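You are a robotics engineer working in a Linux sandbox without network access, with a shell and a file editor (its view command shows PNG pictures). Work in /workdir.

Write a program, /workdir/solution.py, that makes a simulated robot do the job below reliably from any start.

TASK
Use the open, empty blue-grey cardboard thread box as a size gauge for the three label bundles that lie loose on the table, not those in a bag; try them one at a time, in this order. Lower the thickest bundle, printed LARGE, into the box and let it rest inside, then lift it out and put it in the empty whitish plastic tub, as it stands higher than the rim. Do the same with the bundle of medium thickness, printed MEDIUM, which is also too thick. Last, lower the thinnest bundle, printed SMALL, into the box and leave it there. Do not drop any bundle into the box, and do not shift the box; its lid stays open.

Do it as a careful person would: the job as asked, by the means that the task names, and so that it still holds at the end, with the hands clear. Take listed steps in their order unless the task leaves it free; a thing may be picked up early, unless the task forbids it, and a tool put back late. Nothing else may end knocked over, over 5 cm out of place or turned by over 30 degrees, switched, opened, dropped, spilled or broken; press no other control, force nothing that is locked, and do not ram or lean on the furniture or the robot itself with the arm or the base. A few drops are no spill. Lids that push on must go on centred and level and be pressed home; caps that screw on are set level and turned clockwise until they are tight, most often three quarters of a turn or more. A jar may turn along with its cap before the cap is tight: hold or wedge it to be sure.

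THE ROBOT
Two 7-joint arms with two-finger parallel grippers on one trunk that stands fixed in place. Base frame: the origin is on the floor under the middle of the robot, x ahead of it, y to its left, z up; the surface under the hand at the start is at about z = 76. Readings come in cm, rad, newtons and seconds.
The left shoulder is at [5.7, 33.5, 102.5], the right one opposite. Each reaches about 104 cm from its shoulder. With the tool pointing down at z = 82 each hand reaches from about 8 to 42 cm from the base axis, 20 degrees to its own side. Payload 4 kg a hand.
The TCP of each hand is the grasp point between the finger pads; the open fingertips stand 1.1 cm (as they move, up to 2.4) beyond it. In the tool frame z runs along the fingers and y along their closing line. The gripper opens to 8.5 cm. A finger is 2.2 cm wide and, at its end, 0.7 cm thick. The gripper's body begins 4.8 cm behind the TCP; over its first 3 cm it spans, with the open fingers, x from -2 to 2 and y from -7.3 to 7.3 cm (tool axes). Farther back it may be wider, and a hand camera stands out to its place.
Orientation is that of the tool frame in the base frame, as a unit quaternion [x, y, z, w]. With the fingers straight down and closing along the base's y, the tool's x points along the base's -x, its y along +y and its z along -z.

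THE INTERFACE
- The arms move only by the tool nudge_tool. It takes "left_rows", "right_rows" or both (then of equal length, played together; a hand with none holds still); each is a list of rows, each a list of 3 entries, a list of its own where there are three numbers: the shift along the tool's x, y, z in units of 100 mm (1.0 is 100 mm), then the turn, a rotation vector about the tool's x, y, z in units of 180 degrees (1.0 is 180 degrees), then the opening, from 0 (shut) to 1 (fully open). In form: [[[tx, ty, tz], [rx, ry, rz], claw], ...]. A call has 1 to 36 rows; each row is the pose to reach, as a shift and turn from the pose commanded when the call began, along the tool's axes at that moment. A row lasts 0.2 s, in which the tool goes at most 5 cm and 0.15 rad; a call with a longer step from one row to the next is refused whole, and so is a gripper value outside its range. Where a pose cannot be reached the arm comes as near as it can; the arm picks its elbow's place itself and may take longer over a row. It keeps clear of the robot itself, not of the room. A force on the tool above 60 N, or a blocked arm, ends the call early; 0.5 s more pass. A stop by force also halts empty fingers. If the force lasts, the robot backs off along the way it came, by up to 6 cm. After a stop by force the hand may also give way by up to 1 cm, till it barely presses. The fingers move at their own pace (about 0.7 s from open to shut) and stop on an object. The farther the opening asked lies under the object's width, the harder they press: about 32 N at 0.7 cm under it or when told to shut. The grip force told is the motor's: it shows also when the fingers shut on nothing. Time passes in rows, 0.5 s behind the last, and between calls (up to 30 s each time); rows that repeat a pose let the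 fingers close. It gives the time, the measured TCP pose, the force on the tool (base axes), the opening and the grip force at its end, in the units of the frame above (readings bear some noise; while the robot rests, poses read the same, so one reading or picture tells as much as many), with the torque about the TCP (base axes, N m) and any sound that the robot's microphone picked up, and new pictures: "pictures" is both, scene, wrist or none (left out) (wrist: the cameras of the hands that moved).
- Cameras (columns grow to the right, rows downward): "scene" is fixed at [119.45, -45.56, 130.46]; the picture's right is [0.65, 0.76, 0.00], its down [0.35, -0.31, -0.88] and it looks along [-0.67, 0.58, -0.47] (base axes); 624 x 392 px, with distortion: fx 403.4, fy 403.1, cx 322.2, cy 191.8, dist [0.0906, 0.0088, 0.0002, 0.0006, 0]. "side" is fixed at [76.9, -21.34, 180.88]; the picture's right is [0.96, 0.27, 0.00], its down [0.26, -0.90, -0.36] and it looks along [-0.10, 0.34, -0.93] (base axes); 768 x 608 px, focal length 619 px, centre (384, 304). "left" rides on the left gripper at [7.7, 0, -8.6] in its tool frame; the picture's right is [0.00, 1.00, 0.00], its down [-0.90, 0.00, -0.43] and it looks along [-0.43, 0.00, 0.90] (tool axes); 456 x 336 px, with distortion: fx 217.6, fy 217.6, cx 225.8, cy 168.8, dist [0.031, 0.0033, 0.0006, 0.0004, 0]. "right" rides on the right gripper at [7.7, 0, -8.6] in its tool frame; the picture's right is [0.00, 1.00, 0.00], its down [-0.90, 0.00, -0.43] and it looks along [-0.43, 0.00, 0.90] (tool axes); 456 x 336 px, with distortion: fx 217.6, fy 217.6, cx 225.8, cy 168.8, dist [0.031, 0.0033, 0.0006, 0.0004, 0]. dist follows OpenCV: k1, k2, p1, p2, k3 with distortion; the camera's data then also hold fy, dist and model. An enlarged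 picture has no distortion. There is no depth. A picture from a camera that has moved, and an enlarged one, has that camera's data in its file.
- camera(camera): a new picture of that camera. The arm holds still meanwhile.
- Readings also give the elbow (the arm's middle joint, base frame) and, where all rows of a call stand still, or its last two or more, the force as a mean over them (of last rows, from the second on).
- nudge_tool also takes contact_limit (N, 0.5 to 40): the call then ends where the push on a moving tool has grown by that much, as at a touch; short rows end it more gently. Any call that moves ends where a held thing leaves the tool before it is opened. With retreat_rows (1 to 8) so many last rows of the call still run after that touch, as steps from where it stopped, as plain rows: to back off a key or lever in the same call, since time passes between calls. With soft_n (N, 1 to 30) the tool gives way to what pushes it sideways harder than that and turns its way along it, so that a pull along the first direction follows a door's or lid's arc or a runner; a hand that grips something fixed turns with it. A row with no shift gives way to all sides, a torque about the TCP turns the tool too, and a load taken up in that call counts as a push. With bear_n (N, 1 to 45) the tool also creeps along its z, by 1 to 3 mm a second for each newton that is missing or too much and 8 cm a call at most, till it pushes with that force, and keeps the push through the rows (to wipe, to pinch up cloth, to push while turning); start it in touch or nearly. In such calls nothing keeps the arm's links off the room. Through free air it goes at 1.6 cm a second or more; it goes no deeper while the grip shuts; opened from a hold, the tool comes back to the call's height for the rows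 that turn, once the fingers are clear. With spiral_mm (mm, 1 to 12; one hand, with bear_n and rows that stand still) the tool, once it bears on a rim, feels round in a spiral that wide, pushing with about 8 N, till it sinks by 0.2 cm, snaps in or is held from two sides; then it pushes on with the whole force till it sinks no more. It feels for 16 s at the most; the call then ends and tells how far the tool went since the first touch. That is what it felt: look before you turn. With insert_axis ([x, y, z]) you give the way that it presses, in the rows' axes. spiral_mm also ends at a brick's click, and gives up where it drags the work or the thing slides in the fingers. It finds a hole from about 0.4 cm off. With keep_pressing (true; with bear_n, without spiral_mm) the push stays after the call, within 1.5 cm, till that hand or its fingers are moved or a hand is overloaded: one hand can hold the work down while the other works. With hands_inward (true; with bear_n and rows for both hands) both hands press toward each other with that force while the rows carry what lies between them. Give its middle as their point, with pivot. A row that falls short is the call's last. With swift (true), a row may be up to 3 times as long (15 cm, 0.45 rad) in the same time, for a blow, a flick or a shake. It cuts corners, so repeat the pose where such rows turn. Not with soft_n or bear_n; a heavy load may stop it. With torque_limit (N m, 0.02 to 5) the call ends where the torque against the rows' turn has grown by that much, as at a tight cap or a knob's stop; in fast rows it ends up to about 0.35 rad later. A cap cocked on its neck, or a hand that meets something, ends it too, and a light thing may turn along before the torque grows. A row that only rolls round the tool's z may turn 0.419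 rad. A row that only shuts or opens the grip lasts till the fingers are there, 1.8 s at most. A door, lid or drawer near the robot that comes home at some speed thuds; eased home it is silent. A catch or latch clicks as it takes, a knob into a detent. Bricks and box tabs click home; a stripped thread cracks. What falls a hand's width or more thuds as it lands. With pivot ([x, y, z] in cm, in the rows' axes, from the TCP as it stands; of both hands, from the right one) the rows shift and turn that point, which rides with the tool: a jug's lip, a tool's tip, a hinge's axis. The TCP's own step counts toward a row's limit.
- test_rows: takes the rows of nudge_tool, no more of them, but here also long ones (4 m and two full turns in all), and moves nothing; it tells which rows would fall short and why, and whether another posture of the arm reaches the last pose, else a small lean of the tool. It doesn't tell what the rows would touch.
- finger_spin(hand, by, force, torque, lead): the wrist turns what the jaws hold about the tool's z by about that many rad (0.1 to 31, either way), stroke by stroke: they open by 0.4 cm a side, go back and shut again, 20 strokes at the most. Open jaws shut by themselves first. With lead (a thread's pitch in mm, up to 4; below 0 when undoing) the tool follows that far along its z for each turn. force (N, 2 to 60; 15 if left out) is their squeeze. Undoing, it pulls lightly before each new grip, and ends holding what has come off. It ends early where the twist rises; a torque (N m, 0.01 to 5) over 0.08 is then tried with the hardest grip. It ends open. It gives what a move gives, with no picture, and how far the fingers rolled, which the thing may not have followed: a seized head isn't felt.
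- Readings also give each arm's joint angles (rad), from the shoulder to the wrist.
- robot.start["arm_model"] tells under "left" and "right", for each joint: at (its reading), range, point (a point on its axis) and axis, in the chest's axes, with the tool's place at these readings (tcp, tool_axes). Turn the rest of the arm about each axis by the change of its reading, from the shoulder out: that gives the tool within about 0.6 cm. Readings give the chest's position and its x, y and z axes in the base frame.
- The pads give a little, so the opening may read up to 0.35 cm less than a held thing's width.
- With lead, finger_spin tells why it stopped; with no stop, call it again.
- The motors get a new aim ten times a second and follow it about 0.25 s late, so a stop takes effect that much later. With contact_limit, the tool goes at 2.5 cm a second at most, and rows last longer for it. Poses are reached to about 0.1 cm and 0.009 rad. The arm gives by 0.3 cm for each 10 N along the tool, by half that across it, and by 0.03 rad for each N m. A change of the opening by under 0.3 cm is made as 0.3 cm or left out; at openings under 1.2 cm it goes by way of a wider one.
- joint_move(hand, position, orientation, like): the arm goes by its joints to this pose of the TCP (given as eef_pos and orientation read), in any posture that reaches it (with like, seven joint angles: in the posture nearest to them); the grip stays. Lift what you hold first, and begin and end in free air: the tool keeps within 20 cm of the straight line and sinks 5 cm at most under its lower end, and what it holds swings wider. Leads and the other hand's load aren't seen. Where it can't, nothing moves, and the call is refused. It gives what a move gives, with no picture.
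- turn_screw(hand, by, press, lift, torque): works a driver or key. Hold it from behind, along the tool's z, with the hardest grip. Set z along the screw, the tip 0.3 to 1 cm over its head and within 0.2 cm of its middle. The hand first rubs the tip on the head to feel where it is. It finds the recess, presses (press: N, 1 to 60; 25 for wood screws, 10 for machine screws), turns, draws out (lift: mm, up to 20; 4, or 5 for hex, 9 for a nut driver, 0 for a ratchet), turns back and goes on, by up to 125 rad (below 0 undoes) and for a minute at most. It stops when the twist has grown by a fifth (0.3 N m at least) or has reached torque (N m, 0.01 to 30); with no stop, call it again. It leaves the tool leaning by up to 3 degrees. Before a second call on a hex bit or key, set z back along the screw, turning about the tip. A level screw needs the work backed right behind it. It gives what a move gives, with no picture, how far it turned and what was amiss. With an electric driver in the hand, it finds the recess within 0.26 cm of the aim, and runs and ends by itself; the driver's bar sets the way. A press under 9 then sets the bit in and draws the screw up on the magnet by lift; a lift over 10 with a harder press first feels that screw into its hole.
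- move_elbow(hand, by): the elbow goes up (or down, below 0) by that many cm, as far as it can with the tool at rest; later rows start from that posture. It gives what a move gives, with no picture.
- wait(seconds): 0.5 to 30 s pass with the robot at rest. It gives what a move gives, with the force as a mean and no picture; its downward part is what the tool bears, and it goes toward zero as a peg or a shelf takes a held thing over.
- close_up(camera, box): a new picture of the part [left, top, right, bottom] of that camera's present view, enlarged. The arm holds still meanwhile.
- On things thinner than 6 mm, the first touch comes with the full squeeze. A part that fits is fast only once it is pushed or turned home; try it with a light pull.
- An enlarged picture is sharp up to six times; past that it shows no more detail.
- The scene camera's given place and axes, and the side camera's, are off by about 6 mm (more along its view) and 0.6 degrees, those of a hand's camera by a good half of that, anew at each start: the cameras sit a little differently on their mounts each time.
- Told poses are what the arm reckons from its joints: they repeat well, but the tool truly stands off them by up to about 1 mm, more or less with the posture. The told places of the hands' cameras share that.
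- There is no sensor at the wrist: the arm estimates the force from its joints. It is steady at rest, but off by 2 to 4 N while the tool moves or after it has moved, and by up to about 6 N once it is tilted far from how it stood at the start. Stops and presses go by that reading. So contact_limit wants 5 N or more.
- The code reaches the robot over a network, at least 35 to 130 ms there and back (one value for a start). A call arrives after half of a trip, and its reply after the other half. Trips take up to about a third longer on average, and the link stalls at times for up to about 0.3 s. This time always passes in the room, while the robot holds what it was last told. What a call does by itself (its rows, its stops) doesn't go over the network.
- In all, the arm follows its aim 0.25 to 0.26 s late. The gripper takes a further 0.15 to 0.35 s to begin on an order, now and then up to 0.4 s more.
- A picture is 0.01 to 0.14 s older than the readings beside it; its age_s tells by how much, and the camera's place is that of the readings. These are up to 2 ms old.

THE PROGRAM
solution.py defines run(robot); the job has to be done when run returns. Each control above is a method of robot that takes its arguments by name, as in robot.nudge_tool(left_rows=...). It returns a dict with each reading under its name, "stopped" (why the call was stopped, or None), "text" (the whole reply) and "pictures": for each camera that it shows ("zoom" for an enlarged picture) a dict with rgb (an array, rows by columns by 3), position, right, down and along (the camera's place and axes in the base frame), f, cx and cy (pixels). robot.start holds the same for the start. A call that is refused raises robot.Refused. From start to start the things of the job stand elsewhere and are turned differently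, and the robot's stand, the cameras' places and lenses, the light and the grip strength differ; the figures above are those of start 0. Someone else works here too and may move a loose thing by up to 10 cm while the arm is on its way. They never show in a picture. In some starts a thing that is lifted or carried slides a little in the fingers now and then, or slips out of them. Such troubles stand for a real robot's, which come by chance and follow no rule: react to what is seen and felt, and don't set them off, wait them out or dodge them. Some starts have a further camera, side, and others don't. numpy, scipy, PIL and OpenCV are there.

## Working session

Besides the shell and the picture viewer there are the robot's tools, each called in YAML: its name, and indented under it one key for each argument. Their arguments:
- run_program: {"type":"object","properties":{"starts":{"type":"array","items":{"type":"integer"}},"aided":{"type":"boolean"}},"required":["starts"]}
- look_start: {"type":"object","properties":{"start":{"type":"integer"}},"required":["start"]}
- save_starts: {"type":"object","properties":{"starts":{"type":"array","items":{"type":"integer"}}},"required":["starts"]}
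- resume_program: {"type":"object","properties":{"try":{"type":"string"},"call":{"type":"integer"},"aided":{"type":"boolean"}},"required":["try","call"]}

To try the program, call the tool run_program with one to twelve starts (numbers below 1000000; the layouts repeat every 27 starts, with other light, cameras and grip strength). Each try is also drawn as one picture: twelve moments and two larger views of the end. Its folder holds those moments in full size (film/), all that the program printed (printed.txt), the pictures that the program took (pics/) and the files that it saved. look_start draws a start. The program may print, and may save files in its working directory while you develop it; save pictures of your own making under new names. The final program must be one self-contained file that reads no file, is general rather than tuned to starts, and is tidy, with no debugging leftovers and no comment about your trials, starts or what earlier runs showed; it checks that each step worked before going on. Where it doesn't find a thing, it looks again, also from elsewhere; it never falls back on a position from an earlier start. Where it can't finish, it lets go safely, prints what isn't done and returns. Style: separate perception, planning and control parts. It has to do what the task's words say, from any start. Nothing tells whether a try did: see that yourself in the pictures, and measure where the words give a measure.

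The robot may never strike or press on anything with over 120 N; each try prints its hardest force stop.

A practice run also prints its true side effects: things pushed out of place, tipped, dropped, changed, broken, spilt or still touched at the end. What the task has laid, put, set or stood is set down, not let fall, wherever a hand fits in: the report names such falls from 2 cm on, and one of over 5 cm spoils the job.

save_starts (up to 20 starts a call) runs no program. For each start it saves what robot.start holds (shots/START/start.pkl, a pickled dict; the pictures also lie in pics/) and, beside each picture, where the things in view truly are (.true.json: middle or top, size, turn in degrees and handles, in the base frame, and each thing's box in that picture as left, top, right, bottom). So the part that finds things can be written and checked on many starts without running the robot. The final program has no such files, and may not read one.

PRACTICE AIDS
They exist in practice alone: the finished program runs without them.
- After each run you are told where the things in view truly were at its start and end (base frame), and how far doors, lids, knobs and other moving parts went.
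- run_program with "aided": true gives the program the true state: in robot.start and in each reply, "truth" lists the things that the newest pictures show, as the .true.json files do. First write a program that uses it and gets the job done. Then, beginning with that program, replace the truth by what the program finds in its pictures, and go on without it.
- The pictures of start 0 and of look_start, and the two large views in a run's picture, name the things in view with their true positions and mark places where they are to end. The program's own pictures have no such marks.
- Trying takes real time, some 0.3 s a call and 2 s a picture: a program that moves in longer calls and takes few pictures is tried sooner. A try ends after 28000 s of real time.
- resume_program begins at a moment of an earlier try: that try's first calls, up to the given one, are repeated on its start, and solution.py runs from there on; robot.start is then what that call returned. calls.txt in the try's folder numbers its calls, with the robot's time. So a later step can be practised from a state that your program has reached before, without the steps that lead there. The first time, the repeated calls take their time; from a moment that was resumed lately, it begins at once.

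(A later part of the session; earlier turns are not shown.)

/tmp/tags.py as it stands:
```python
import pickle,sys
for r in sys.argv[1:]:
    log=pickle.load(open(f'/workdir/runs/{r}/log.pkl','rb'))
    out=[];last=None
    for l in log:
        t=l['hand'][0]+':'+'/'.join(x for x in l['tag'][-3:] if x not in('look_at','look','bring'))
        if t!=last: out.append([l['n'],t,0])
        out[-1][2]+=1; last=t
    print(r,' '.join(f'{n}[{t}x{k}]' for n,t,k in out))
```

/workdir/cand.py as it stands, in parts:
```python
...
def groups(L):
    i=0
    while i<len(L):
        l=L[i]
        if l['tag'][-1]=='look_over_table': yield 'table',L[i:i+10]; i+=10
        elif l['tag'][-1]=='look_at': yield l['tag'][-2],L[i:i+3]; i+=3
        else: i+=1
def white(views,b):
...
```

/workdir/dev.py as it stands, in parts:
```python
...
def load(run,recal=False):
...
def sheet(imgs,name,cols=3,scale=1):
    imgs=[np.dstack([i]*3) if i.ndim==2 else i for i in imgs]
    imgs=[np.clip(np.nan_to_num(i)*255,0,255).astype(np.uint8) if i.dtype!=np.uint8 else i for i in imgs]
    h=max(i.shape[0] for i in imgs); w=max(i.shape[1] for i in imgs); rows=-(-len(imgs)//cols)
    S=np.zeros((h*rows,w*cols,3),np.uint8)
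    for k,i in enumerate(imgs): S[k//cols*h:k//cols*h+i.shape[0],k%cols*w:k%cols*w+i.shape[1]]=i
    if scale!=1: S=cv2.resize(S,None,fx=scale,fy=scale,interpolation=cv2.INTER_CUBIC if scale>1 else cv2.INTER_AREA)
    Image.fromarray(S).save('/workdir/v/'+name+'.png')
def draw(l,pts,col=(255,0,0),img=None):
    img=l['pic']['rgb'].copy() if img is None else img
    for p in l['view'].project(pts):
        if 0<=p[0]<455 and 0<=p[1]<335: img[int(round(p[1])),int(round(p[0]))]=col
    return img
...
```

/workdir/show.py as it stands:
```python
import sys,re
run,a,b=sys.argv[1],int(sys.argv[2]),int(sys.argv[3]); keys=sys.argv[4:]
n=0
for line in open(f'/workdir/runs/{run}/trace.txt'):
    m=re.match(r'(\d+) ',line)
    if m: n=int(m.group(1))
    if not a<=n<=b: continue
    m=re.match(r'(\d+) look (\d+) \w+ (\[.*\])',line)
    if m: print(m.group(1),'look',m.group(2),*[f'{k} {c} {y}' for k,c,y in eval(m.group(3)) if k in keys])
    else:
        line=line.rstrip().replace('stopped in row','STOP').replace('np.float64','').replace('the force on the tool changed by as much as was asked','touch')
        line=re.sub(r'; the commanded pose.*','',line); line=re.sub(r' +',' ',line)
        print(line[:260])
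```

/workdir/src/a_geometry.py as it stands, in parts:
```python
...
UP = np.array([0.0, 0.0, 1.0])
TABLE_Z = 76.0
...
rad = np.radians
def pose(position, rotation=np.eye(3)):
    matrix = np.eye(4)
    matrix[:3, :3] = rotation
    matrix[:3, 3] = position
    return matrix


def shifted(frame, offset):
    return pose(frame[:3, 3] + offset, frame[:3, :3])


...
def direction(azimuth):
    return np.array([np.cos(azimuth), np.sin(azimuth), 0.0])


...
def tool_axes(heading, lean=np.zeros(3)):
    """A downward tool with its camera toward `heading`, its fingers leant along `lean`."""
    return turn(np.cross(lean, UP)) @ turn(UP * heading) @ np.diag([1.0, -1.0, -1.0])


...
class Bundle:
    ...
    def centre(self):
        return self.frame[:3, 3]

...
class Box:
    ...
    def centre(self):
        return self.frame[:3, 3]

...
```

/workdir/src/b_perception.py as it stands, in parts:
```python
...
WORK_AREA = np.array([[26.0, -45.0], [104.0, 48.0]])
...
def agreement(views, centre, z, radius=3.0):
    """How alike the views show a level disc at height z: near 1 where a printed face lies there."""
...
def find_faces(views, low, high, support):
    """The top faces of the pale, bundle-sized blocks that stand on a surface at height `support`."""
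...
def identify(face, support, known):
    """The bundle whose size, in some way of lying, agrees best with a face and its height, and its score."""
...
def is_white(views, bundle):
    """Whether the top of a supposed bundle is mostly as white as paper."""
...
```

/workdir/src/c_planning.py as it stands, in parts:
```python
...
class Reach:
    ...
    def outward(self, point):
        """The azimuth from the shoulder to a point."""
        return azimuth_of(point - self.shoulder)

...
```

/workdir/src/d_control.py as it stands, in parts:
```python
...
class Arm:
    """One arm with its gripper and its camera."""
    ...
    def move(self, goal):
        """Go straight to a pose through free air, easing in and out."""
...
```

```bash
cd /workdir; python3 show.py 011_start15 133 150; echo; python3 show.py 011_start17 178 222 SMALL spare | head -50; grep PLAN runs/011_start9/trace.txt | cut -c1-230;  grep PLAN runs/011_start14/trace.txt | tail -2| cut -c1-230
```

```text
133 t270 r lay_on_table/travel/feel 16 [61.83 -3.01 84.15] err 0.06 0.1 gap 3.48 F [0.3, 0.2, -1.2]
134 t276 r lay_on_table/set_down/feel 30 [61.9 -2.95 79.35] err 0.95 0.1 gap 3.48 F [0.3, 0.7, -0.4] STOP 25 (right hand): touch
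135 t277 r set_down/let_go/set_opening 1 [61.9 -2.95 79.34] err 0.01 0.0 gap 4.41 F [0.4, 0.7, -0.7]
136 t278 r set_down/let_go/move 3 [61.81 -3.05 84.2 ] err 0.07 0.1 gap 4.41 F [0.4, 0.7, -1.1]
PLAN LARGE plan_to_tub [62.05 -2.95 77.74] yaw 90 True True ('left', 'cost 1.29', (3.5), 'lean 0 15', array([81.1, 11.6, 82.6])) box [ 76.57 -19.79 83.86] tub [79.73 11.97 87.88] 0.1s
137 t280 r park/travel/move 3 [61.8 -3.1 87.17] err 0.06 0.1 gap 4.41 F [0.9, 0.4, -1.9]
138 t284 r park/travel/move 19 [ 42.79 -40.46 110.67] err 2.18 1.1 gap 4.41 F [0.0, 1.6, -1.8] right hand out of reach, approached as far as the arm can: row 17 (row 17: joint 6, 7 at its end (1 is at the shoulder); short by 0.6 cm and 0.0 rad)
139 t285 r park/travel/feel 6 [ 42.57 -40.5 110.66] err 2.09 1.1 gap 4.41 F [0.2, 0.8, -2.2] right hand out of reach, approached as far as the arm can: row 2 (row 2: joint 6, 7 at its end (1 is at the shoulder); short by 0.4 cm and 0.0 rad)
140 t286 r park/travel/move 2 [ 42.49 -40.61 110.77] err 1.92 1.6 gap 4.41 F [0.0, 0.7, -2.4] right hand out of reach, approached as far as the arm can: row 1 (row 1: joint 6, 7 at its end (1 is at the shoulder); short by 0.9 cm and 0.017 rad)
141 t287 r park/travel/feel 5 [ 42.29 -40.7 110.91] err 1.72 1.6 gap 4.41 F [-0.3, 0.1, -2.1] right hand out of reach, approached as far as the arm can: row 2 (row 2: joint 6, 7 at its end (1 is at the shoulder); short by 0.6 cm and 0.017 rad)

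178 look 54 spare [81.0, -3.6, 81.9] 146.0 SMALL [57.4, 12.6, 76.8] -169.0
179 t332 r look_at/travel/move 7 [50.38 18.83 92.59] err 0.16 0.6 gap 3.4 F [-1.3, 0.4, 0.3]
180 look 55 spare [81.0, -3.6, 81.9] 146.0 SMALL [57.4, 12.6, 76.8] -169.0
181 t334 r look_at/travel/move 6 [ 46.54 20.44 106.33] err 0.09 0.4 gap 3.4 F [-1.7, 0.4, 0.5]
182 look 56 spare [81.0, -3.6, 81.9] 146.0 SMALL [57.4, 12.6, 76.8] -169.0
183 t336 r look_at/travel/move 6 [ 50.29 8.27 105.18] err 0.12 0.1 gap 3.4 F [-0.9, 1.0, 0.4]
184 look 57 spare [81.0, -3.6, 81.9] 146.0 SMALL [57.4, 12.6, 76.8] -169.0
185 t338 r look_at/travel/move 6 [ 62.24 4.02 106.26] err 0.07 0.2 gap 3.4 F [-2.0, 1.2, -0.4]
186 look 58 spare [81.0, -3.6, 81.9] 146.0 SMALL [57.4, 12.6, 76.8] -169.0
187 t341 r look_at/travel/move 6 [57.57 2.54 92.69] err 0.08 0.5 gap 3.4 F [-1.4, -0.4, 0.3]
188 look 59 spare [81.0, -3.6, 81.9] 146.0 SMALL [57.4, 12.6, 76.8] -169.0
189 t345 r look_at/travel/move 6 [47.78 3.9 89.91] err 0.02 0.6 gap 3.4 F [-2.2, 0.5, 0.7]
190 look 60 spare [81.0, -3.6, 81.9] 146.0 SMALL [57.4, 12.6, 76.8] -169.0
191 t347 r look_at/travel/move 6 [47.58 13.87 92.72] err 0.09 0.4 gap 3.4 F [-0.8, 0.6, 1.2]
192 look 61 spare [81.0, -3.6, 81.9] 146.0 SMALL [57.4, 12.6, 76.8] -169.0
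PLAN SMALL plan_to_box [57.49 12.65 76.79] yaw -169 True True ('right', 'cost 0.86', (3.5), 'lean 15 15', array([ 81.2, -19.7, 84.7])) box [ 81.69 -19.56 83.79] tub [81.06 -3.48 87.84] 0.1s
193 t348 r bring/pick/set_opening 1 [47.62 13.86 92.73] err 0.04 0.2 gap 5.47 F [-0.8, 0.3, 0.9]
194 t351 r pick/travel/move 13 [53.65 12.79 87.26] err 5.19 23.5 gap 5.47 F [-1.5, 0.9, 0.4] right hand out of reach, approached as far as the arm can: row 8 (row 8: joint 7 at its end (1 is at the shoulder); short by 0.8 cm and 0.07 rad)
195 t352 r pick/travel/feel 14 [53.67 12.75 87.3 ] err 5.20 23.6 gap 5.47 F [-2.1, 1.2, 0.4] right hand out of reach, approached as far as the arm can: row 2 (row 2: joint 7 at its end (1 is at the shoulder); short by 0.4 cm and 0.035 rad)
196 t353 r bring/make_free/set_opening 1 [53.67 12.75 87.3 ] err 0.00 0.0 gap 6.39 F [-2.2, 1.3, 0.5]
197 t354 r bring/make_free/move 3 [53.74 12.61 88.5 ] err 3.80 0.5 gap 6.39 F [-1.1, 0.8, -0.4] right hand out of reach, approached as far as the arm can: row 2 (row 2: joint 7 at its end (1 is at the shoulder); short by 2.5 cm and 0.0 rad)
PLAN SMALL plan_to_box [57.49 12.65 76.79] yaw -169 True True ('right', 'cost 0.86', (3.5), 'lean 15 15', array([ 81.2, -19.7, 84.7])) box [ 81.69 -19.56 83.79] tub [81.06 -3.48 87.84] 0.1s
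198 t356 r look_at/travel/move 9 [47.53 13.8 92.78] err 0.05 0.4 gap 6.39 F [-0.9, 1.4, 1.0]
199 look 62 spare [81.0, -3.6, 81.9] 146.0 SMALL [57.4, 12.6, 76.8] -169.0
200 t358 r look_at/travel/move 6 [47.72 3.91 89.88] err 0.07 0.1 gap 6.39 F [-1.7, 1.8, -0.4]
201 look 63 spare [81.0, -3.6, 81.9] 146.0 SMALL [57.4, 12.6, 76.8] -169.0
202 t360 r look_at/travel/move 6 [57.53 2.66 92.73] err 0.11 0.5 gap 6.39 F [-0.8, 0.9, 0.5]
203 look 64 spare [81.0, -3.6, 81.9] 146.0 SMALL [57.4, 12.6, 76.8] -169.0
204 t362 r bring/pick/set_opening 1 [57.54 2.62 92.73] err 0.04 0.2 gap 5.47 F [-0.8, 0.7, 0.6]
205 t364 r pick/travel/move 13 [57.63 7.58 88.2 ] err 6.27 28.4 gap 5.47 F [-1.2, 1.6, 1.1] right hand out of reach, approached as far as the arm can: row 7 (row 7: joint 7 at its end (1 is at the shoulder); short by 0.5 cm and 0.035 rad)
206 t365 r pick/travel/feel 16 [57.58 7.59 88.1 ] err 6.19 28.6 gap 5.47 F [-1.1, 0.8, 0.6] right hand out of reach, approached as far as the arm can: row 2 (row 2: joint 7 at its end (1 is at the shoulder); short by 0.6 cm and 0.052 rad)
207 t366 r bring/make_free/set_opening 1 [57.58 7.58 88.09] err 0.01 0.0 gap 6.39 F [-1.1, 0.8, 0.7]
208 t367 r bring/make_free/move 3 [57.62 7.45 88.95] err 4.14 0.1 gap 6.39 F [-1.3, 0.9, -0.6] right hand out of reach, approached as far as the arm can: row 1 (row 1: joint 7 at its end (1 is at the shoulder); short by 0.4 cm and 0.0 rad)
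PLAN SMALL plan_to_box [57.49 12.65 76.81] yaw -169 True True ('right', 'cost 0.86', (3.5), 'lean 15 15', array([ 81.2, -19.7, 84.7])) box [ 81.69 -19.56 83.79] tub [81.06 -3.48 87.84] 0.1s
209 t369 r look_at/travel/move 8 [57.67 2.58 92.88] err 0.13 0.5 gap 6.39 F [-1.0, 0.3, 1.0]
210 look 65 spare [81.0, -3.6, 81.9] 146.0 SMALL [57.4, 12.6, 76.8] -169.0
211 t371 r look_at/travel/move 6 [47.7 3.94 89.85] err 0.13 0.2 gap 6.39 F [-1.1, 0.3, 1.1]
212 look 66 spare [81.0, -3.6, 81.9] 146.0 SMALL [57.4, 12.6, 76.8] -169.0
213 t373 r look_at/travel/move 6 [47.54 13.78 92.85] err 0.10 0.1 gap 6.39 F [-1.5, -0.3, -0.9]
214 look 67 spare [81.0, -3.6, 81.9] 146.0 SMALL [57.4, 12.6, 76.8] -169.0
215 t374 r bring/pick/set_opening 1 [47.58 13.75 92.83] err 0.05 0.2 gap 5.47 F [-1.5, -0.4, -1.1]
216 t377 r pick/travel/move 13 [53.58 12.81 87.33] err 5.27 24.3 gap 5.47 F [-1.3, 0.8, 0.5] right hand out of reach, approached as far as the arm can: row 8 (row 8: joint 7 at its end (1 is at the shoulder); short by 0.8 cm and 0.07 rad)
217 t378 r pick/travel/feel 14 [53.76 12.61 87.27] err 5.08 24.5 gap 5.47 F [-1.3, 0.7, -0.1] right hand out of reach, approached as far as the arm can: row 2 (row 2: joint 7 at its end (1 is at the shoulder); short by 0.4 cm and 0.035 rad)
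218 t379 r bring/make_free/set_opening 1 [53.75 12.61 87.27] err 0.01 0.0 gap 6.39 F [-1.2, 0.7, -0.2]
219 t380 r bring/make_free/move 3 [53.87 12.45 88.52] err 3.76 0.5 gap 6.39 F [-2.7, 2.0, 0.3] right hand out of reach, approached as far as the arm can: row 2 (row 2: joint 7 at its end (1 is at the shoulder); short by 2.5 cm and 0.0 rad)
PLAN SMALL plan_to_box [57.49 12.65 76.83] yaw -168 True True ('right', 'cost 0.87', (3.5), 'lean 15 15', array([ 81.2, -19.7, 84.7])) box [ 81.69 -19.56 83.79] tub [81.06 -3.48 87.84] 0.1s
220 t382 r look_at/travel/move 9 [47.51 13.82 92.79] err 0.01 0.4 gap 6.39 F [-0.8, 1.6, 1.4]
221 look 68 spare [81.0, -3.6, 81.9] 146.0 SMALL [57.4, 12.6, 76.8] -169.0
222 t384 r look_at/travel/move 6 [47.79 3.89 89.89] err 0.08 0.4 gap 6.39 F [-1.6, 1.2, 1.0]
PLAN LARGE plan_to_box [34.1  -6.05 77.6 ] yaw -147 True True ('right', 'cost 0.84', np.float64(3.5), 'lean 7 7', array([ 76.2, -19.7,  85. ])) box [ 76.36 -19.68  83.76] tub [73.16  6.6  87.8 ] 0.3s
PLAN LARGE plan_to_box [56.03 -5.   77.54] yaw -60 True True ('right', 'cost 0.03', np.float64(3.5), 'lean 7 7', array([ 76.2, -19.7,  85. ])) box [ 76.36 -19.68  83.76] tub [73.16  6.6  87.8 ] 0.2s
PLAN LARGE plan_to_tub [ 76.36 -19.63  83.28] yaw 107 True True None box [ 76.36 -19.68  83.76] tub [72.86  6.54 87.75] 2.9s
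PLAN MEDIUM plan_to_tub [ 76.51 -19.7   82.88] yaw 106 True True ('right', 'cost 0.94', np.float64(3.5), 'lean 8 20', array([74.4, 11.9, 83.4])) box [ 76.51 -19.7   83.71] tub [73.55 11.32 87.75] 0.3s
PLAN SMALL plan_to_box [28.6  25.3  77.59] yaw 0 False True None box [ 76.51 -19.7   83.71] tub [73.45 11.3  87.73] 0.8s
```

```bash
cd /workdir; python3 show.py 011_start17 163 177 SMALL; ls runs/011_start15; head -c 600 runs/011_start15/calls.txt; python3 - <<'E'
import pickle,numpy as np
s=pickle.load(open('shots/0/start.pkl','rb'))
for h in('left','right'):
    m=s['arm_model'][h]
    for k,v in m.items(): print(h,k,np.round(v,3).tolist())
E
python3 /tmp/tags.py 011_start14
```

```text
163 look 49 SMALL [60.3, 17.8, 76.8] -167.0
164 t308 r look_at/travel/move 7 [50.16 8.3 89.17] err 0.11 0.4 gap 4.39 F [-2.3, 0.2, 0.0]
165 look 50 SMALL [60.3, 17.8, 76.8] -167.0
166 t310 r look_at/travel/move 7 [50.41 18.77 92.77] err 0.07 0.1 gap 4.39 F [-0.4, 1.4, 0.0]
167 look 51 SMALL [60.3, 17.8, 76.8] -167.0
168 t312 r bring/pick/set_opening 1 [50.37 18.8 92.8 ] err 0.06 0.1 gap 5.52 F [-0.9, 1.2, -1.1]
169 t316 r pick/travel/move 13 [60.51 17.46 83.95] err 0.04 0.1 gap 5.52 F [-1.1, 0.1, 0.6]
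170 look 52 SMALL [60.3, 17.8, 76.8] -167.0
171 t319 r bring/pick/feel 13 [60.43 17.41 78.89] err 0.08 0.1 gap 5.47 F [-0.1, 0.2, 0.6]
172 t320 r pick/grip/set_opening 1 [60.44 17.42 78.93] err 0.04 0.1 gap 2.48 F [0.1, 0.1, 0.6]
173 t321 r bring/make_free/set_opening 1 [60.44 17.42 78.92] err 0.01 0.0 gap 3.4 F [0.1, 0.0, 0.7]
174 t322 r bring/make_free/move 3 [60.55 17.43 83.86] err 0.13 0.1 gap 3.4 F [-1.3, 1.5, -0.3]
PLAN SMALL plan_to_box [60.39 17.9 76.79] yaw -167 True True ('right', 'cost 1.00', (3.5), 'lean 15 15', array([ 81.2, -19.7, 84.7])) box [ 81.69 -19.56 83.79] tub [81.06 -3.48 87.84] 0.1s
175 t326 r look_at/travel/move 13 [60.77 7.89 92.81] err 0.08 0.3 gap 3.4 F [-0.6, 0.3, -0.4]
176 look 53 SMALL [57.4, 12.6, 76.8] -169.0
177 t329 r look_at/travel/move 7 [50.23 8.26 89.29] err 0.07 0.2 gap 3.4 F [-1.6, 1.8, 1.3]
calls.txt
film
film.png
log.pkl
pics
printed.txt
solution.py
trace.txt
1 6.2 s nudge_tool
2 9.6 s nudge_tool
3 9.7 s camera
4 14.3 s nudge_tool
5 14.4 s camera
6 17.0 s nudge_tool
7 17.1 s camera
8 19.3 s nudge_tool
9 19.3 s camera
10 22.9 s nudge_tool
11 23.0 s camera
12 28.7 s nudge_tool
13 33.3 s nudge_tool
14 33.4 s camera
15 38.0 s nudge_tool
16 38.1 s camera
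17 40.7 s nudge_tool
18 40.8 s camera
19 43.1 s nudge_tool
20 43.2 s camera
21 46.8 s nudge_tool
22 46.9 s camera
23 56.0 s nudge_tool
24 56.0 s camera
25 57.9 s nudge_tool
26 58.0 s camera
27 59.7 s nudge_tool
28 59.8 s camera
29 64.8 s nudge_tool
30 64.9 s camera
31 66.9 s nudge_tool
32 67.0 s camera
left at [-0.504, 0.359, -1.225, 1.467, 0.337, 1.548, 2.435]
left range [[-3.054, 3.054], [-2.199, 2.199], [-3.054, 3.054], [0.035, 2.531], [-3.054, 3.054], [-2.042, 2.042], [-3.054, 3.054]]
left point [[6.0, 33.0, -12.84], [5.74, 33.47, 0.0], [11.91, 37.6, 19.7], [18.0, 40.71, 39.6], [33.46, 26.72, 39.37], [41.5, 19.83, 39.15], [41.51, 19.8, 22.4]]
left axis [[0.0, 0.0, -1.0], [-0.483, 0.876, 0.0], [0.308, 0.17, 0.936], [0.607, 0.722, -0.331], [0.76, -0.649, -0.021], [0.649, 0.761, -0.0], [0.001, -0.001, -1.0]]
011_start14 0[l:survey/look_over_tablex5] 5[r:survey/look_over_tablex5] 10[r:survey/locate_boxx3] 13[r:locate_bundlex3] 16[r:tub_has_moved/locate_tubx3] 19[r:pickx1] 20[r:lay_in_boxx1] 21[r:gauge/locate_bundlex3] 24[r:pickx1] 25[l:locate_bundlex3] 28[l:pickx1] 29[l:lay_in_tubx1] 30[l:has_landed_in_tubx3] 33[r:locate_bundlex3] 36[r:pickx1] 37[r:locate_bundlex9] 46[r:pickx1] 47[r:lay_in_boxx1] 48[r:gauge/locate_bundlex3] 51[r:pickx1] 52[r:lay_in_tubx1] 53[r:has_landed_in_tubx3]Traceback (most recent call last):
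  File "<stdin>", line 5, in <module>
    return _wrapfunc(a, 'round', decimals=decimals, out=out)
    return _wrapit(obj, method, *args, **kwds)
    result = getattr(arr, method)(*args, **kwds)
numpy._core._exceptions._UFuncOutputCastingError: Cannot cast ufunc 'multiply' output from dtype('float64') to dtype('bool') with casting rule 'same_kind'
```

View /workdir/runs/011_start15/film.png

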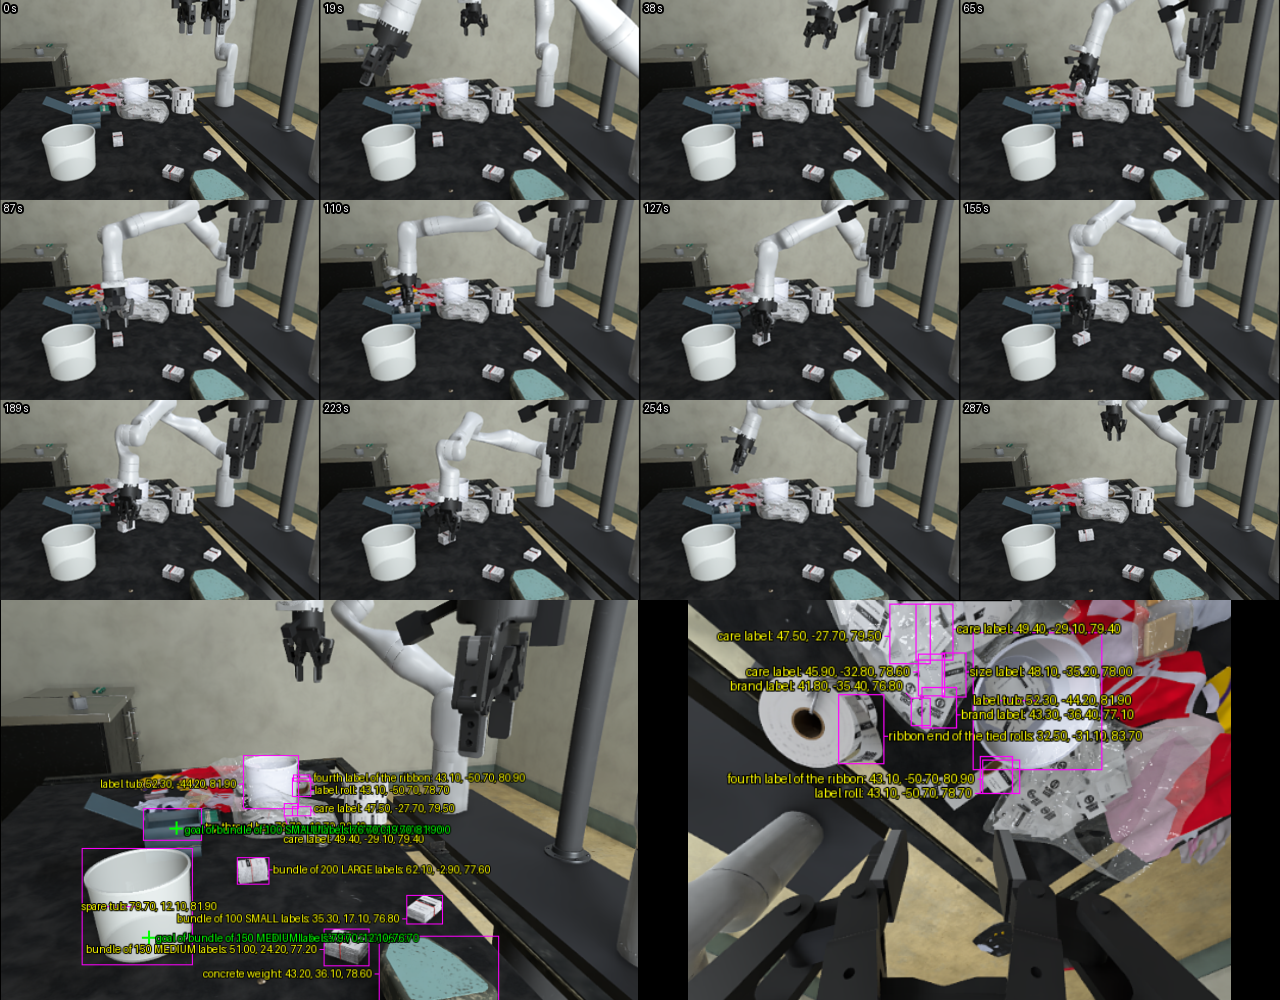

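```bash
cd /workdir; python3 - <<'E'
import pickle,numpy as np
s=pickle.load(open('shots/0/start.pkl','rb'))
for h in('left','right'):
    m=s['arm_model'][h]
    for k,v in m.items(): print(h,k,v)
E
ls runs/011_start15/pics | head -5; cat runs/011_start15/pics/$(ls runs/011_start15/pics | grep json | tail -1) | head -c 700
```

```text
left at [-0.50388, 0.35919, -1.2247, 1.4666, 0.33685, 1.54846, 2.43456]
left range [[-3.05433, 3.05433], [-2.19911, 2.19911], [-3.05433, 3.05433], [0.03491, 2.53073], [-3.05433, 3.05433], [-2.04204, 2.04204], [-3.05433, 3.05433]]
left point [[6.0, 33.0, -12.84], [5.74, 33.47, 0.0], [11.91, 37.6, 19.7], [18.0, 40.71, 39.6], [33.46, 26.72, 39.37], [41.5, 19.83, 39.15], [41.51, 19.8, 22.4]]
left axis [[0.0, 0.0, -1.0], [-0.4828, 0.8757, 0.0], [0.3079, 0.1697, 0.9362], [0.6074, 0.7223, -0.3307], [0.7604, -0.6491, -0.0212], [0.6493, 0.7606, -0.0003], [0.0007, -0.001, -1.0]]
left slides [False, False, False, False, False, False, False]
left tcp [41.52, 19.79, 8.19]
left tool_axes [[-1.0, -0.0004, -0.0007], [-0.0004, 1.0, -0.001], [0.0007, -0.001, -1.0]]
right at [-0.15324, 0.2412, -0.71017, 1.34547, 0.15656, 1.61146, 2.60525]
right range [[-3.05433, 3.05433], [-2.19911, 2.19911], [-3.05433, 3.05433], [0.03491, 2.53073], [-3.05433, 3.05433], [-2.04204, 2.04204], [-3.05433, 3.05433]]
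right point [[6.0, -33.0, -12.84], [5.92, -33.53, 0.0], [10.79, -34.93, 20.43], [15.43, -35.16, 40.96], [33.01, -23.98, 41.9], [42.1, -18.56, 42.33], [42.09, -18.55, 25.58]]
right axis [[0.0, 0.0, 1.0], [0.1527, 0.9883, 0.0], [-0.236, 0.0365, -0.9711], [-0.51, 0.846, 0.1557], [-0.859, -0.5104, -0.0405], [-0.5108, 0.8597, 0.0], [0.0001, 0.0001, 1.0]]
right slides [False, False, False, False, False, False, False]
right tcp [42.08, -18.55, 11.38]
right tool_axes [[-1.0, 0.0002, 0.0001], [0.0002, 1.0, -0.0001], [-0.0001, -0.0001, -1.0]]
000_left.json
000_left.png
000_right.json
000_right.png
000_scene.json
{"position": [82.66, -18.11, 99.27], "right": [0.2941, -0.9558, -0.002], "down": [-0.9093, -0.2805, 0.3072], "along": [-0.2942, -0.0886, -0.9517], "f": 217.6, "cx": 225.8, "cy": 168.8, "fy": 217.6, "dist": [0.031, 0.0033, 0.0006, 0.0004, 0], "model": "radial", "age_s": 0.029}
```

```bash
cd /workdir; cat > solution.py <<'E'
def run(robot):
    def show(r):
        print(r["time_s"], r["right_eef_pos"], r["right_orientation"], r["right_joint angles"], r["right_elbow"], r.get("stopped"))
    show(robot.start)
    for by in (30, 30, 2):
        try:
            r = robot.move_elbow(hand="right", by=by)
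            show(r); print([l for l in r["text"].splitlines() if "elbow" in l.lower() and ":" not in l[:14]][:3], r["text"][:300].replace("\n", " | "))
        except robot.Refused as e:
            print("refused", e)
E
```

```text
(no output)
```

resume_program:
  try: "011_start15"
  call: 137

```text
start 15: the program ran to its end; ended at 284 s after 3 calls; force stops 0; side effects: none; picture: runs/012_start15/film.png
truly, at the start (base frame, cm): bundle of 200 LARGE labels middle [65.4, -0.5, 77.6], turned -2.0 degrees; top thread box middle [76.6, -19.8, 82.4], turned -89.0 degrees; spare tub middle [79.7, 12.1, 81.9], turned 32.0 degrees; bundle of 150 MEDIUM labels middle [51.0, 24.2, 77.2], turned -132.0 degrees; bundle of 100 SMALL labels middle [35.3, 17.1, 76.8], turned 125.0 degrees; tied label rolls middle [31.7, -26.3, 81.6], turned -90.0 degrees; ribbon end of the tied rolls middle [32.5, -31.1, 83.7], its own corners [[37.2, -27.5, 82.7], [27.2, -29.4, 80.8], [26.7, -28.9, 84.2], [37.2, -27.5, 86.2]], 53% lying open; care label middle [45.6, -19.6, 78.1], its own corners [[42.7, -21.1, 77.5], [45.5, -22.9, 78.4], [48.5, -18.2, 78.6], [45.7, -16.3, 77.8]], 100% lying open; size label middle [46.8, -18.9, 78.2], its own corners [[43.9, -17.5, 77.3], [44.3, -21.0, 77.8], [49.7, -20.3, 79.0], [49.3, -16.8, 78.7]], 100% lying open; care label middle [47.2, -18.4, 78.0], its own corners [[50.2, -17.2, 78.5], [47.5, -15.1, 77.8], [44.1, -19.5, 77.6], [46.8, -21.6, 78.3]], 100% lying open; care label middle [44.9, -20.5, 77.9], its own corners [[44.2, -17.3, 77.5], [41.9, -19.8, 76.8], [45.6, -23.7, 78.4], [47.9, -21.2, 79.0]], 100% lying open; care label middle [44.6, -18.7, 77.4], its own corners [[47.6, -17.6, 78.1], [45.1, -15.4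, 77.3], [41.5, -19.8, 76.7], [44.1, -22.0, 77.5]], 100% lying open; size label middle [44.4, -22.3, 78.1], its own corners [[41.5, -21.0, 77.1], [42.0, -24.5, 77.6], [47.3, -23.5, 79.0], [46.8, -20.1, 78.6]], 100% lying open; size label middle [44.8, -23.8, 78.3], its own corners [[46.2, -20.7, 78.3], [42.8, -21.4, 77.2], [43.5, -26.8, 78.6], [46.8, -26.1, 79.4]], 100% lying open; care label middle [46.5, -16.9, 76.9], its own corners [[47.7, -19.8, 78.0], [49.7, -17.2, 76.8], [45.2, -13.9, 76.1], [43.2, -16.6, 77.0]], 100% lying open; size label middle [43.3, -21.6, 76.9], its own corners [[40.6, -23.3, 76.0], [43.6, -24.9, 76.8], [46.0, -19.9, 77.8], [43.0, -18.3, 76.8]], 100% lying open
truly, at the end (base frame, cm): bundle of 200 LARGE labels middle [62.1, -2.9, 77.6], turned -90.0 degrees; top thread box middle [76.7, -19.7, 82.4], turned -89.0 degrees; spare tub middle [79.7, 12.1, 81.9], turned 32.0 degrees; bundle of 150 MEDIUM labels middle [51.0, 24.2, 77.2], turned -132.0 degrees; bundle of 100 SMALL labels middle [35.3, 17.1, 76.8], turned 125.0 degrees; brand label middle [50.5, -19.8, 77.6], its own corners [[51.8, -22.8, 77.6], [53.7, -19.9, 77.1], [49.1, -16.7, 77.7], [47.2, -19.6, 78.1]], 100% lying open; care label middle [54.6, -22.8, 78.3], its own corners [[56.2, -25.7, 78.5], [57.9, -22.6, 78.2], [53.0, -19.9, 78.0], [51.3, -23.0, 78.2]], 100% lying open; care label middle [47.2, -18.4, 78.0], its own corners [[50.2, -17.2, 78.5], [47.5, -15.1, 77.8], [44.1, -19.5, 77.6], [46.8, -21.6, 78.3]], 100% lying open; care label middle [46.5, -16.9, 76.9], its own corners [[47.7, -19.8, 78.0], [49.7, -17.2, 76.8], [45.2, -13.9, 76.1], [43.2, -16.6, 77.0]], 100% lying open; size label middle [46.8, -18.9, 78.2], its own corners [[43.9, -17.5, 77.3], [44.3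, -21.0, 77.8], [49.7, -20.3, 79.0], [49.3, -16.8, 78.7]], 100% lying open; middle thread box middle [76.7, -20.4, 79.8], turned -91.0 degrees; bottom thread box lid middle [77.0, -19.9, 78.5], turned to -0.0 degrees (shut 0.0, open 150.0); care label middle [51.0, -23.1, 78.3], its own corners [[52.5, -20.1, 78.1], [49.0, -20.4, 78.1], [49.5, -25.9, 79.0], [53.0, -25.7, 78.3]], 100% lying open; bagged bundle of 100 care labels middle [48.0, -20.8, 76.8], turned -104.0 degrees; size label middle [57.8, -26.0, 78.7], its own corners [[57.9, -22.7, 78.4], [54.9, -24.4, 78.8], [57.6, -29.3, 79.0], [60.6, -27.6, 78.4]], 100% lying open; care label middle [45.6, -19.6, 78.1], its own corners [[42.7, -21.1, 77.5], [45.5, -22.9, 78.4], [48.5, -18.2, 78.6], [45.7, -16.3, 77.8]], 100% lying open
truly, parts that move: middle thread box lid turns from 0 (shut) to 150 (open) degrees: -0 at the start, -0 to -0 on the way, -0 at the end; top thread box lid turns from 0 (shut) to 150 (open) degrees: 150 at the start, 150 to 150 on the way, 150 at the end; bottom thread box lid turns from 0 (shut) to 150 (open) degrees: -0 at the start, -0 to -0 on the way, -0 at the end
279.7 [61.81, -3.1, 87.16] [0.998, 0.0, 0.065, 0.001] [0.089, 1.101, -1.138, 1.136, -2.065, -1.361, 2.047] [43.21, -30.61, 122.01] None
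282.3 [61.8, -3.12, 87.18] [0.998, 0.001, 0.065, -0.001] [0.419, 0.846, -0.218, 1.159, -2.875, -1.051, 2.466] [34.92, -20.7, 130.5] None
[] time_s: 282.3 | left_eef_pos: [41.97, 41.99, 111.95] | left_orientation: [0.919, -0.395, 0.001, 0.0] | left_wrist_force: [0.5, -1.7, -2.5] | left_moment: [0.2, 0.04, -0.15] | left_finger_gap: 8.52 | left_finger_force: 0.1 | left_joint angles: [0.208, 0.136, 0.543, 1.491, -0.072, 1.534, 1.145] | left_elbow: [12.1, 3
283.2 [61.8, -3.12, 87.15] [0.998, 0.001, 0.065, -0.001] [0.417, 0.846, -0.22, 1.159, -2.875, -1.051, 2.466] [35.0, -20.8, 130.49] None
[] time_s: 283.2 | left_eef_pos: [41.97, 41.99, 111.96] | left_orientation: [0.919, -0.395, 0.001, 0.0] | left_wrist_force: [0.6, -1.7, -2.5] | left_moment: [0.2, 0.05, -0.15] | left_finger_gap: 8.52 | left_finger_force: 0.0 | left_joint angles: [0.208, 0.136, 0.543, 1.491, -0.072, 1.534, 1.145] | left_elbow: [12.1, 3
284.1 [61.8, -3.12, 87.15] [0.998, 0.001, 0.065, -0.001] [0.417, 0.846, -0.22, 1.159, -2.875, -1.051, 2.466] [35.0, -20.8, 130.49] None
[] time_s: 284.1 | left_eef_pos: [41.97, 41.99, 111.96] | left_orientation: [0.919, -0.395, 0.001, 0.0] | left_wrist_force: [0.6, -1.7, -2.5] | left_moment: [0.2, 0.05, -0.15] | left_finger_gap: 8.52 | left_finger_force: 0.0 | left_joint angles: [0.208, 0.136, 0.543, 1.491, -0.072, 1.534, 1.145] | left_elbow: [12.1, 3
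```

```bash
cd /workdir
cat src/[a-e]_*.py > solution.py; cat >> solution.py <<'E'
def run(robot):
    def show(r):
        print(r["time_s"], r["right_eef_pos"], r["right_orientation"], r["right_joint angles"], r["right_elbow"], r.get("stopped"))
    arm = Arm(robot, "right"); arm.opening = 4.4
    arm.move(shifted(arm.tool, 20 * UP)); show(arm.readings)
    spot = np.array([55, -25, 110.0]); out = arm.reach.outward(spot)
    goal = pose(spot, tool_axes(out, rad(15) * direction(out)))
    try:
        r = robot.joint_move(hand="right", position=spot.tolist(), orientation=Rotation.from_matrix(goal[:3, :3]).as_quat().tolist(), like=[out, 0.4, 0, 1.4, 0, 1.3, 0])
        show(r); print([l for l in r["text"].splitlines() if not l.startswith(("left_", "right_", "chest"))])
    except robot.Refused as e:
        print("refused", e)
E
cat > a_tmp.py <<'E'
from cand import *
L=load('011_start14')
for kind,G in groups(L):
    V=[g['view'] for g in G]
    for f in find_faces(V,*WORK_AREA,TABLE_Z):
        s,b=identify(f,TABLE_Z,{})
        if b is not None and b.centre[0]<36 and b.centre[1]>15: print(G[0]['n'],kind,b.name,b.lies_flat,b.centre,'%.2f'%s,white(V,b),is_white(V,b),agreement(V,f.centre,f.centre[2]),f.centre)
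ims=[draw(L[i],np.array([[28.6,25.3,z] for z in np.arange(76,79.5,.1)])) for i in (37,38,39,40,41,42)]
sheet(ims,'f14')
E
python3 a_tmp.py
```

```text
33 locate_bundle SMALL False [28.6  24.6  77.55] 0.33 [4.75 0.81] True 0.5760015249252319 [28.  25.  79.1]
```

resume_program:
  try: "011_start15"
  call: 137

```text
start 15: the program ran to its end; ended at 294 s after 2 calls; force stops 0; side effects: none; picture: runs/013_start15/film.png
truly, at the start (base frame, cm): bundle of 200 LARGE labels middle [65.4, -0.5, 77.6], turned -2.0 degrees; top thread box middle [76.6, -19.8, 82.4], turned -89.0 degrees; spare tub middle [79.7, 12.1, 81.9], turned 32.0 degrees; bundle of 150 MEDIUM labels middle [51.0, 24.2, 77.2], turned -132.0 degrees; bundle of 100 SMALL labels middle [35.3, 17.1, 76.8], turned 125.0 degrees; tied label rolls middle [31.7, -26.3, 81.6], turned -90.0 degrees; ribbon end of the tied rolls middle [32.5, -31.1, 83.7], its own corners [[37.2, -27.5, 82.7], [27.2, -29.4, 80.8], [26.7, -28.9, 84.2], [37.2, -27.5, 86.2]], 53% lying open; care label middle [45.6, -19.6, 78.1], its own corners [[42.7, -21.1, 77.5], [45.5, -22.9, 78.4], [48.5, -18.2, 78.6], [45.7, -16.3, 77.8]], 100% lying open; size label middle [46.8, -18.9, 78.2], its own corners [[43.9, -17.5, 77.3], [44.3, -21.0, 77.8], [49.7, -20.3, 79.0], [49.3, -16.8, 78.7]], 100% lying open; care label middle [47.2, -18.4, 78.0], its own corners [[50.2, -17.2, 78.5], [47.5, -15.1, 77.8], [44.1, -19.5, 77.6], [46.8, -21.6, 78.3]], 100% lying open; care label middle [44.9, -20.5, 77.9], its own corners [[44.2, -17.3, 77.5], [41.9, -19.8, 76.8], [45.6, -23.7, 78.4], [47.9, -21.2, 79.0]], 100% lying open; care label middle [44.6, -18.7, 77.4], its own corners [[47.6, -17.6, 78.1],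 [45.1, -15.4, 77.3], [41.5, -19.8, 76.7], [44.1, -22.0, 77.5]], 100% lying open; size label middle [44.4, -22.3, 78.1], its own corners [[41.5, -21.0, 77.1], [42.0, -24.5, 77.6], [47.3, -23.5, 79.0], [46.8, -20.1, 78.6]], 100% lying open; size label middle [44.8, -23.8, 78.3], its own corners [[46.2, -20.7, 78.3], [42.8, -21.4, 77.2], [43.5, -26.8, 78.6], [46.8, -26.1, 79.4]], 100% lying open; care label middle [46.5, -16.9, 76.9], its own corners [[47.7, -19.8, 78.0], [49.7, -17.2, 76.8], [45.2, -13.9, 76.1], [43.2, -16.6, 77.0]], 100% lying open; size label middle [43.3, -21.6, 76.9], its own corners [[40.6, -23.3, 76.0], [43.6, -24.9, 76.8], [46.0, -19.9, 77.8], [43.0, -18.3, 76.8]], 100% lying open
truly, at the end (base frame, cm): bundle of 200 LARGE labels middle [62.1, -2.9, 77.6], turned -90.0 degrees; top thread box middle [76.7, -19.7, 82.4], turned -89.0 degrees; spare tub middle [79.7, 12.1, 81.9], turned 32.0 degrees; bundle of 150 MEDIUM labels middle [51.0, 24.2, 77.2], turned -132.0 degrees; bundle of 100 SMALL labels middle [35.3, 17.1, 76.8], turned 125.0 degrees; care label middle [53.5, -25.1, 78.9], its own corners [[56.8, -25.0, 78.7], [54.8, -22.1, 78.6], [50.2, -25.3, 79.2], [52.2, -28.2, 79.2]], 100% lying open; care label middle [50.8, -26.9, 79.1], its own corners [[54.0, -27.7, 78.9], [53.0, -24.3, 79.0], [47.6, -26.0, 79.3], [48.6, -29.3, 79.3]], 100% lying open; care label middle [57.8, -31.2, 79.4], its own corners [[58.5, -33.9, 77.7], [61.0, -31.8, 78.8], [57.2, -28.4, 81.1], [54.7, -30.5, 80.0]], 100% lying open; care label middle [49.4, -29.1, 79.4], its own corners [[51.0, -26.2, 79.1], [47.5, -26.3, 79.3], [47.7, -31.9, 79.8], [51.2, -31.8, 79.5]], 100% lying open; size label middle [57.8, -26.0, 78.7], its own corners [[57.9, -22.7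, 78.4], [54.9, -24.4, 78.8], [57.6, -29.3, 79.0], [60.6, -27.6, 78.4]], 100% lying open; brand label middle [50.6, -23.9, 78.8], its own corners [[47.9, -22.0, 78.4], [47.7, -25.4, 79.2], [53.2, -25.8, 79.0], [53.5, -22.4, 78.4]], 100% lying open; care label middle [47.5, -27.7, 79.5], its own corners [[50.3, -25.9, 79.4], [47.1, -24.4, 79.4], [44.7, -29.4, 79.6], [47.9, -30.9, 79.7]], 100% lying open; care label middle [54.6, -22.8, 78.3], its own corners [[56.2, -25.7, 78.5], [57.9, -22.6, 78.2], [53.0, -19.9, 78.0], [51.3, -23.0, 78.2]], 100% lying open; left label bag middle [50.9, -27.8, 78.8]; care label middle [51.0, -23.1, 78.3], its own corners [[52.5, -20.1, 78.1], [49.0, -20.4, 78.1], [49.5, -25.9, 79.0], [53.0, -25.7, 78.3]], 100% lying open; size label middle [47.7, -24.8, 78.7], its own corners [[50.7, -26.1, 78.9], [50.1, -22.6, 78.4], [44.7, -23.7, 78.1], [45.3, -27.0, 78.8]], 100% lying open
truly, parts that move: bottom thread box lid turns from 0 (shut) to 150 (open) degrees: -0 at the start, -0 to -0 on the way, -0 at the end; top thread box lid turns from 0 (shut) to 150 (open) degrees: 150 at the start, 150 to 150 on the way, 150 at the end
281.9 [61.7, -3.14, 107.14] [0.998, 0.001, 0.067, -0.001] [0.227, 0.923, -1.189, 0.67, -2.155, -1.773, 2.295] [38.59, -26.41, 128.32] None
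293.5 [55.02, -25.0, 109.96] [0.988, 0.084, 0.133, -0.011] [0.073, 0.251, -0.11, 1.431, 0.031, 1.196, -0.016] [16.4, -32.8, 143.3] None
['time_s: 293.5']
```

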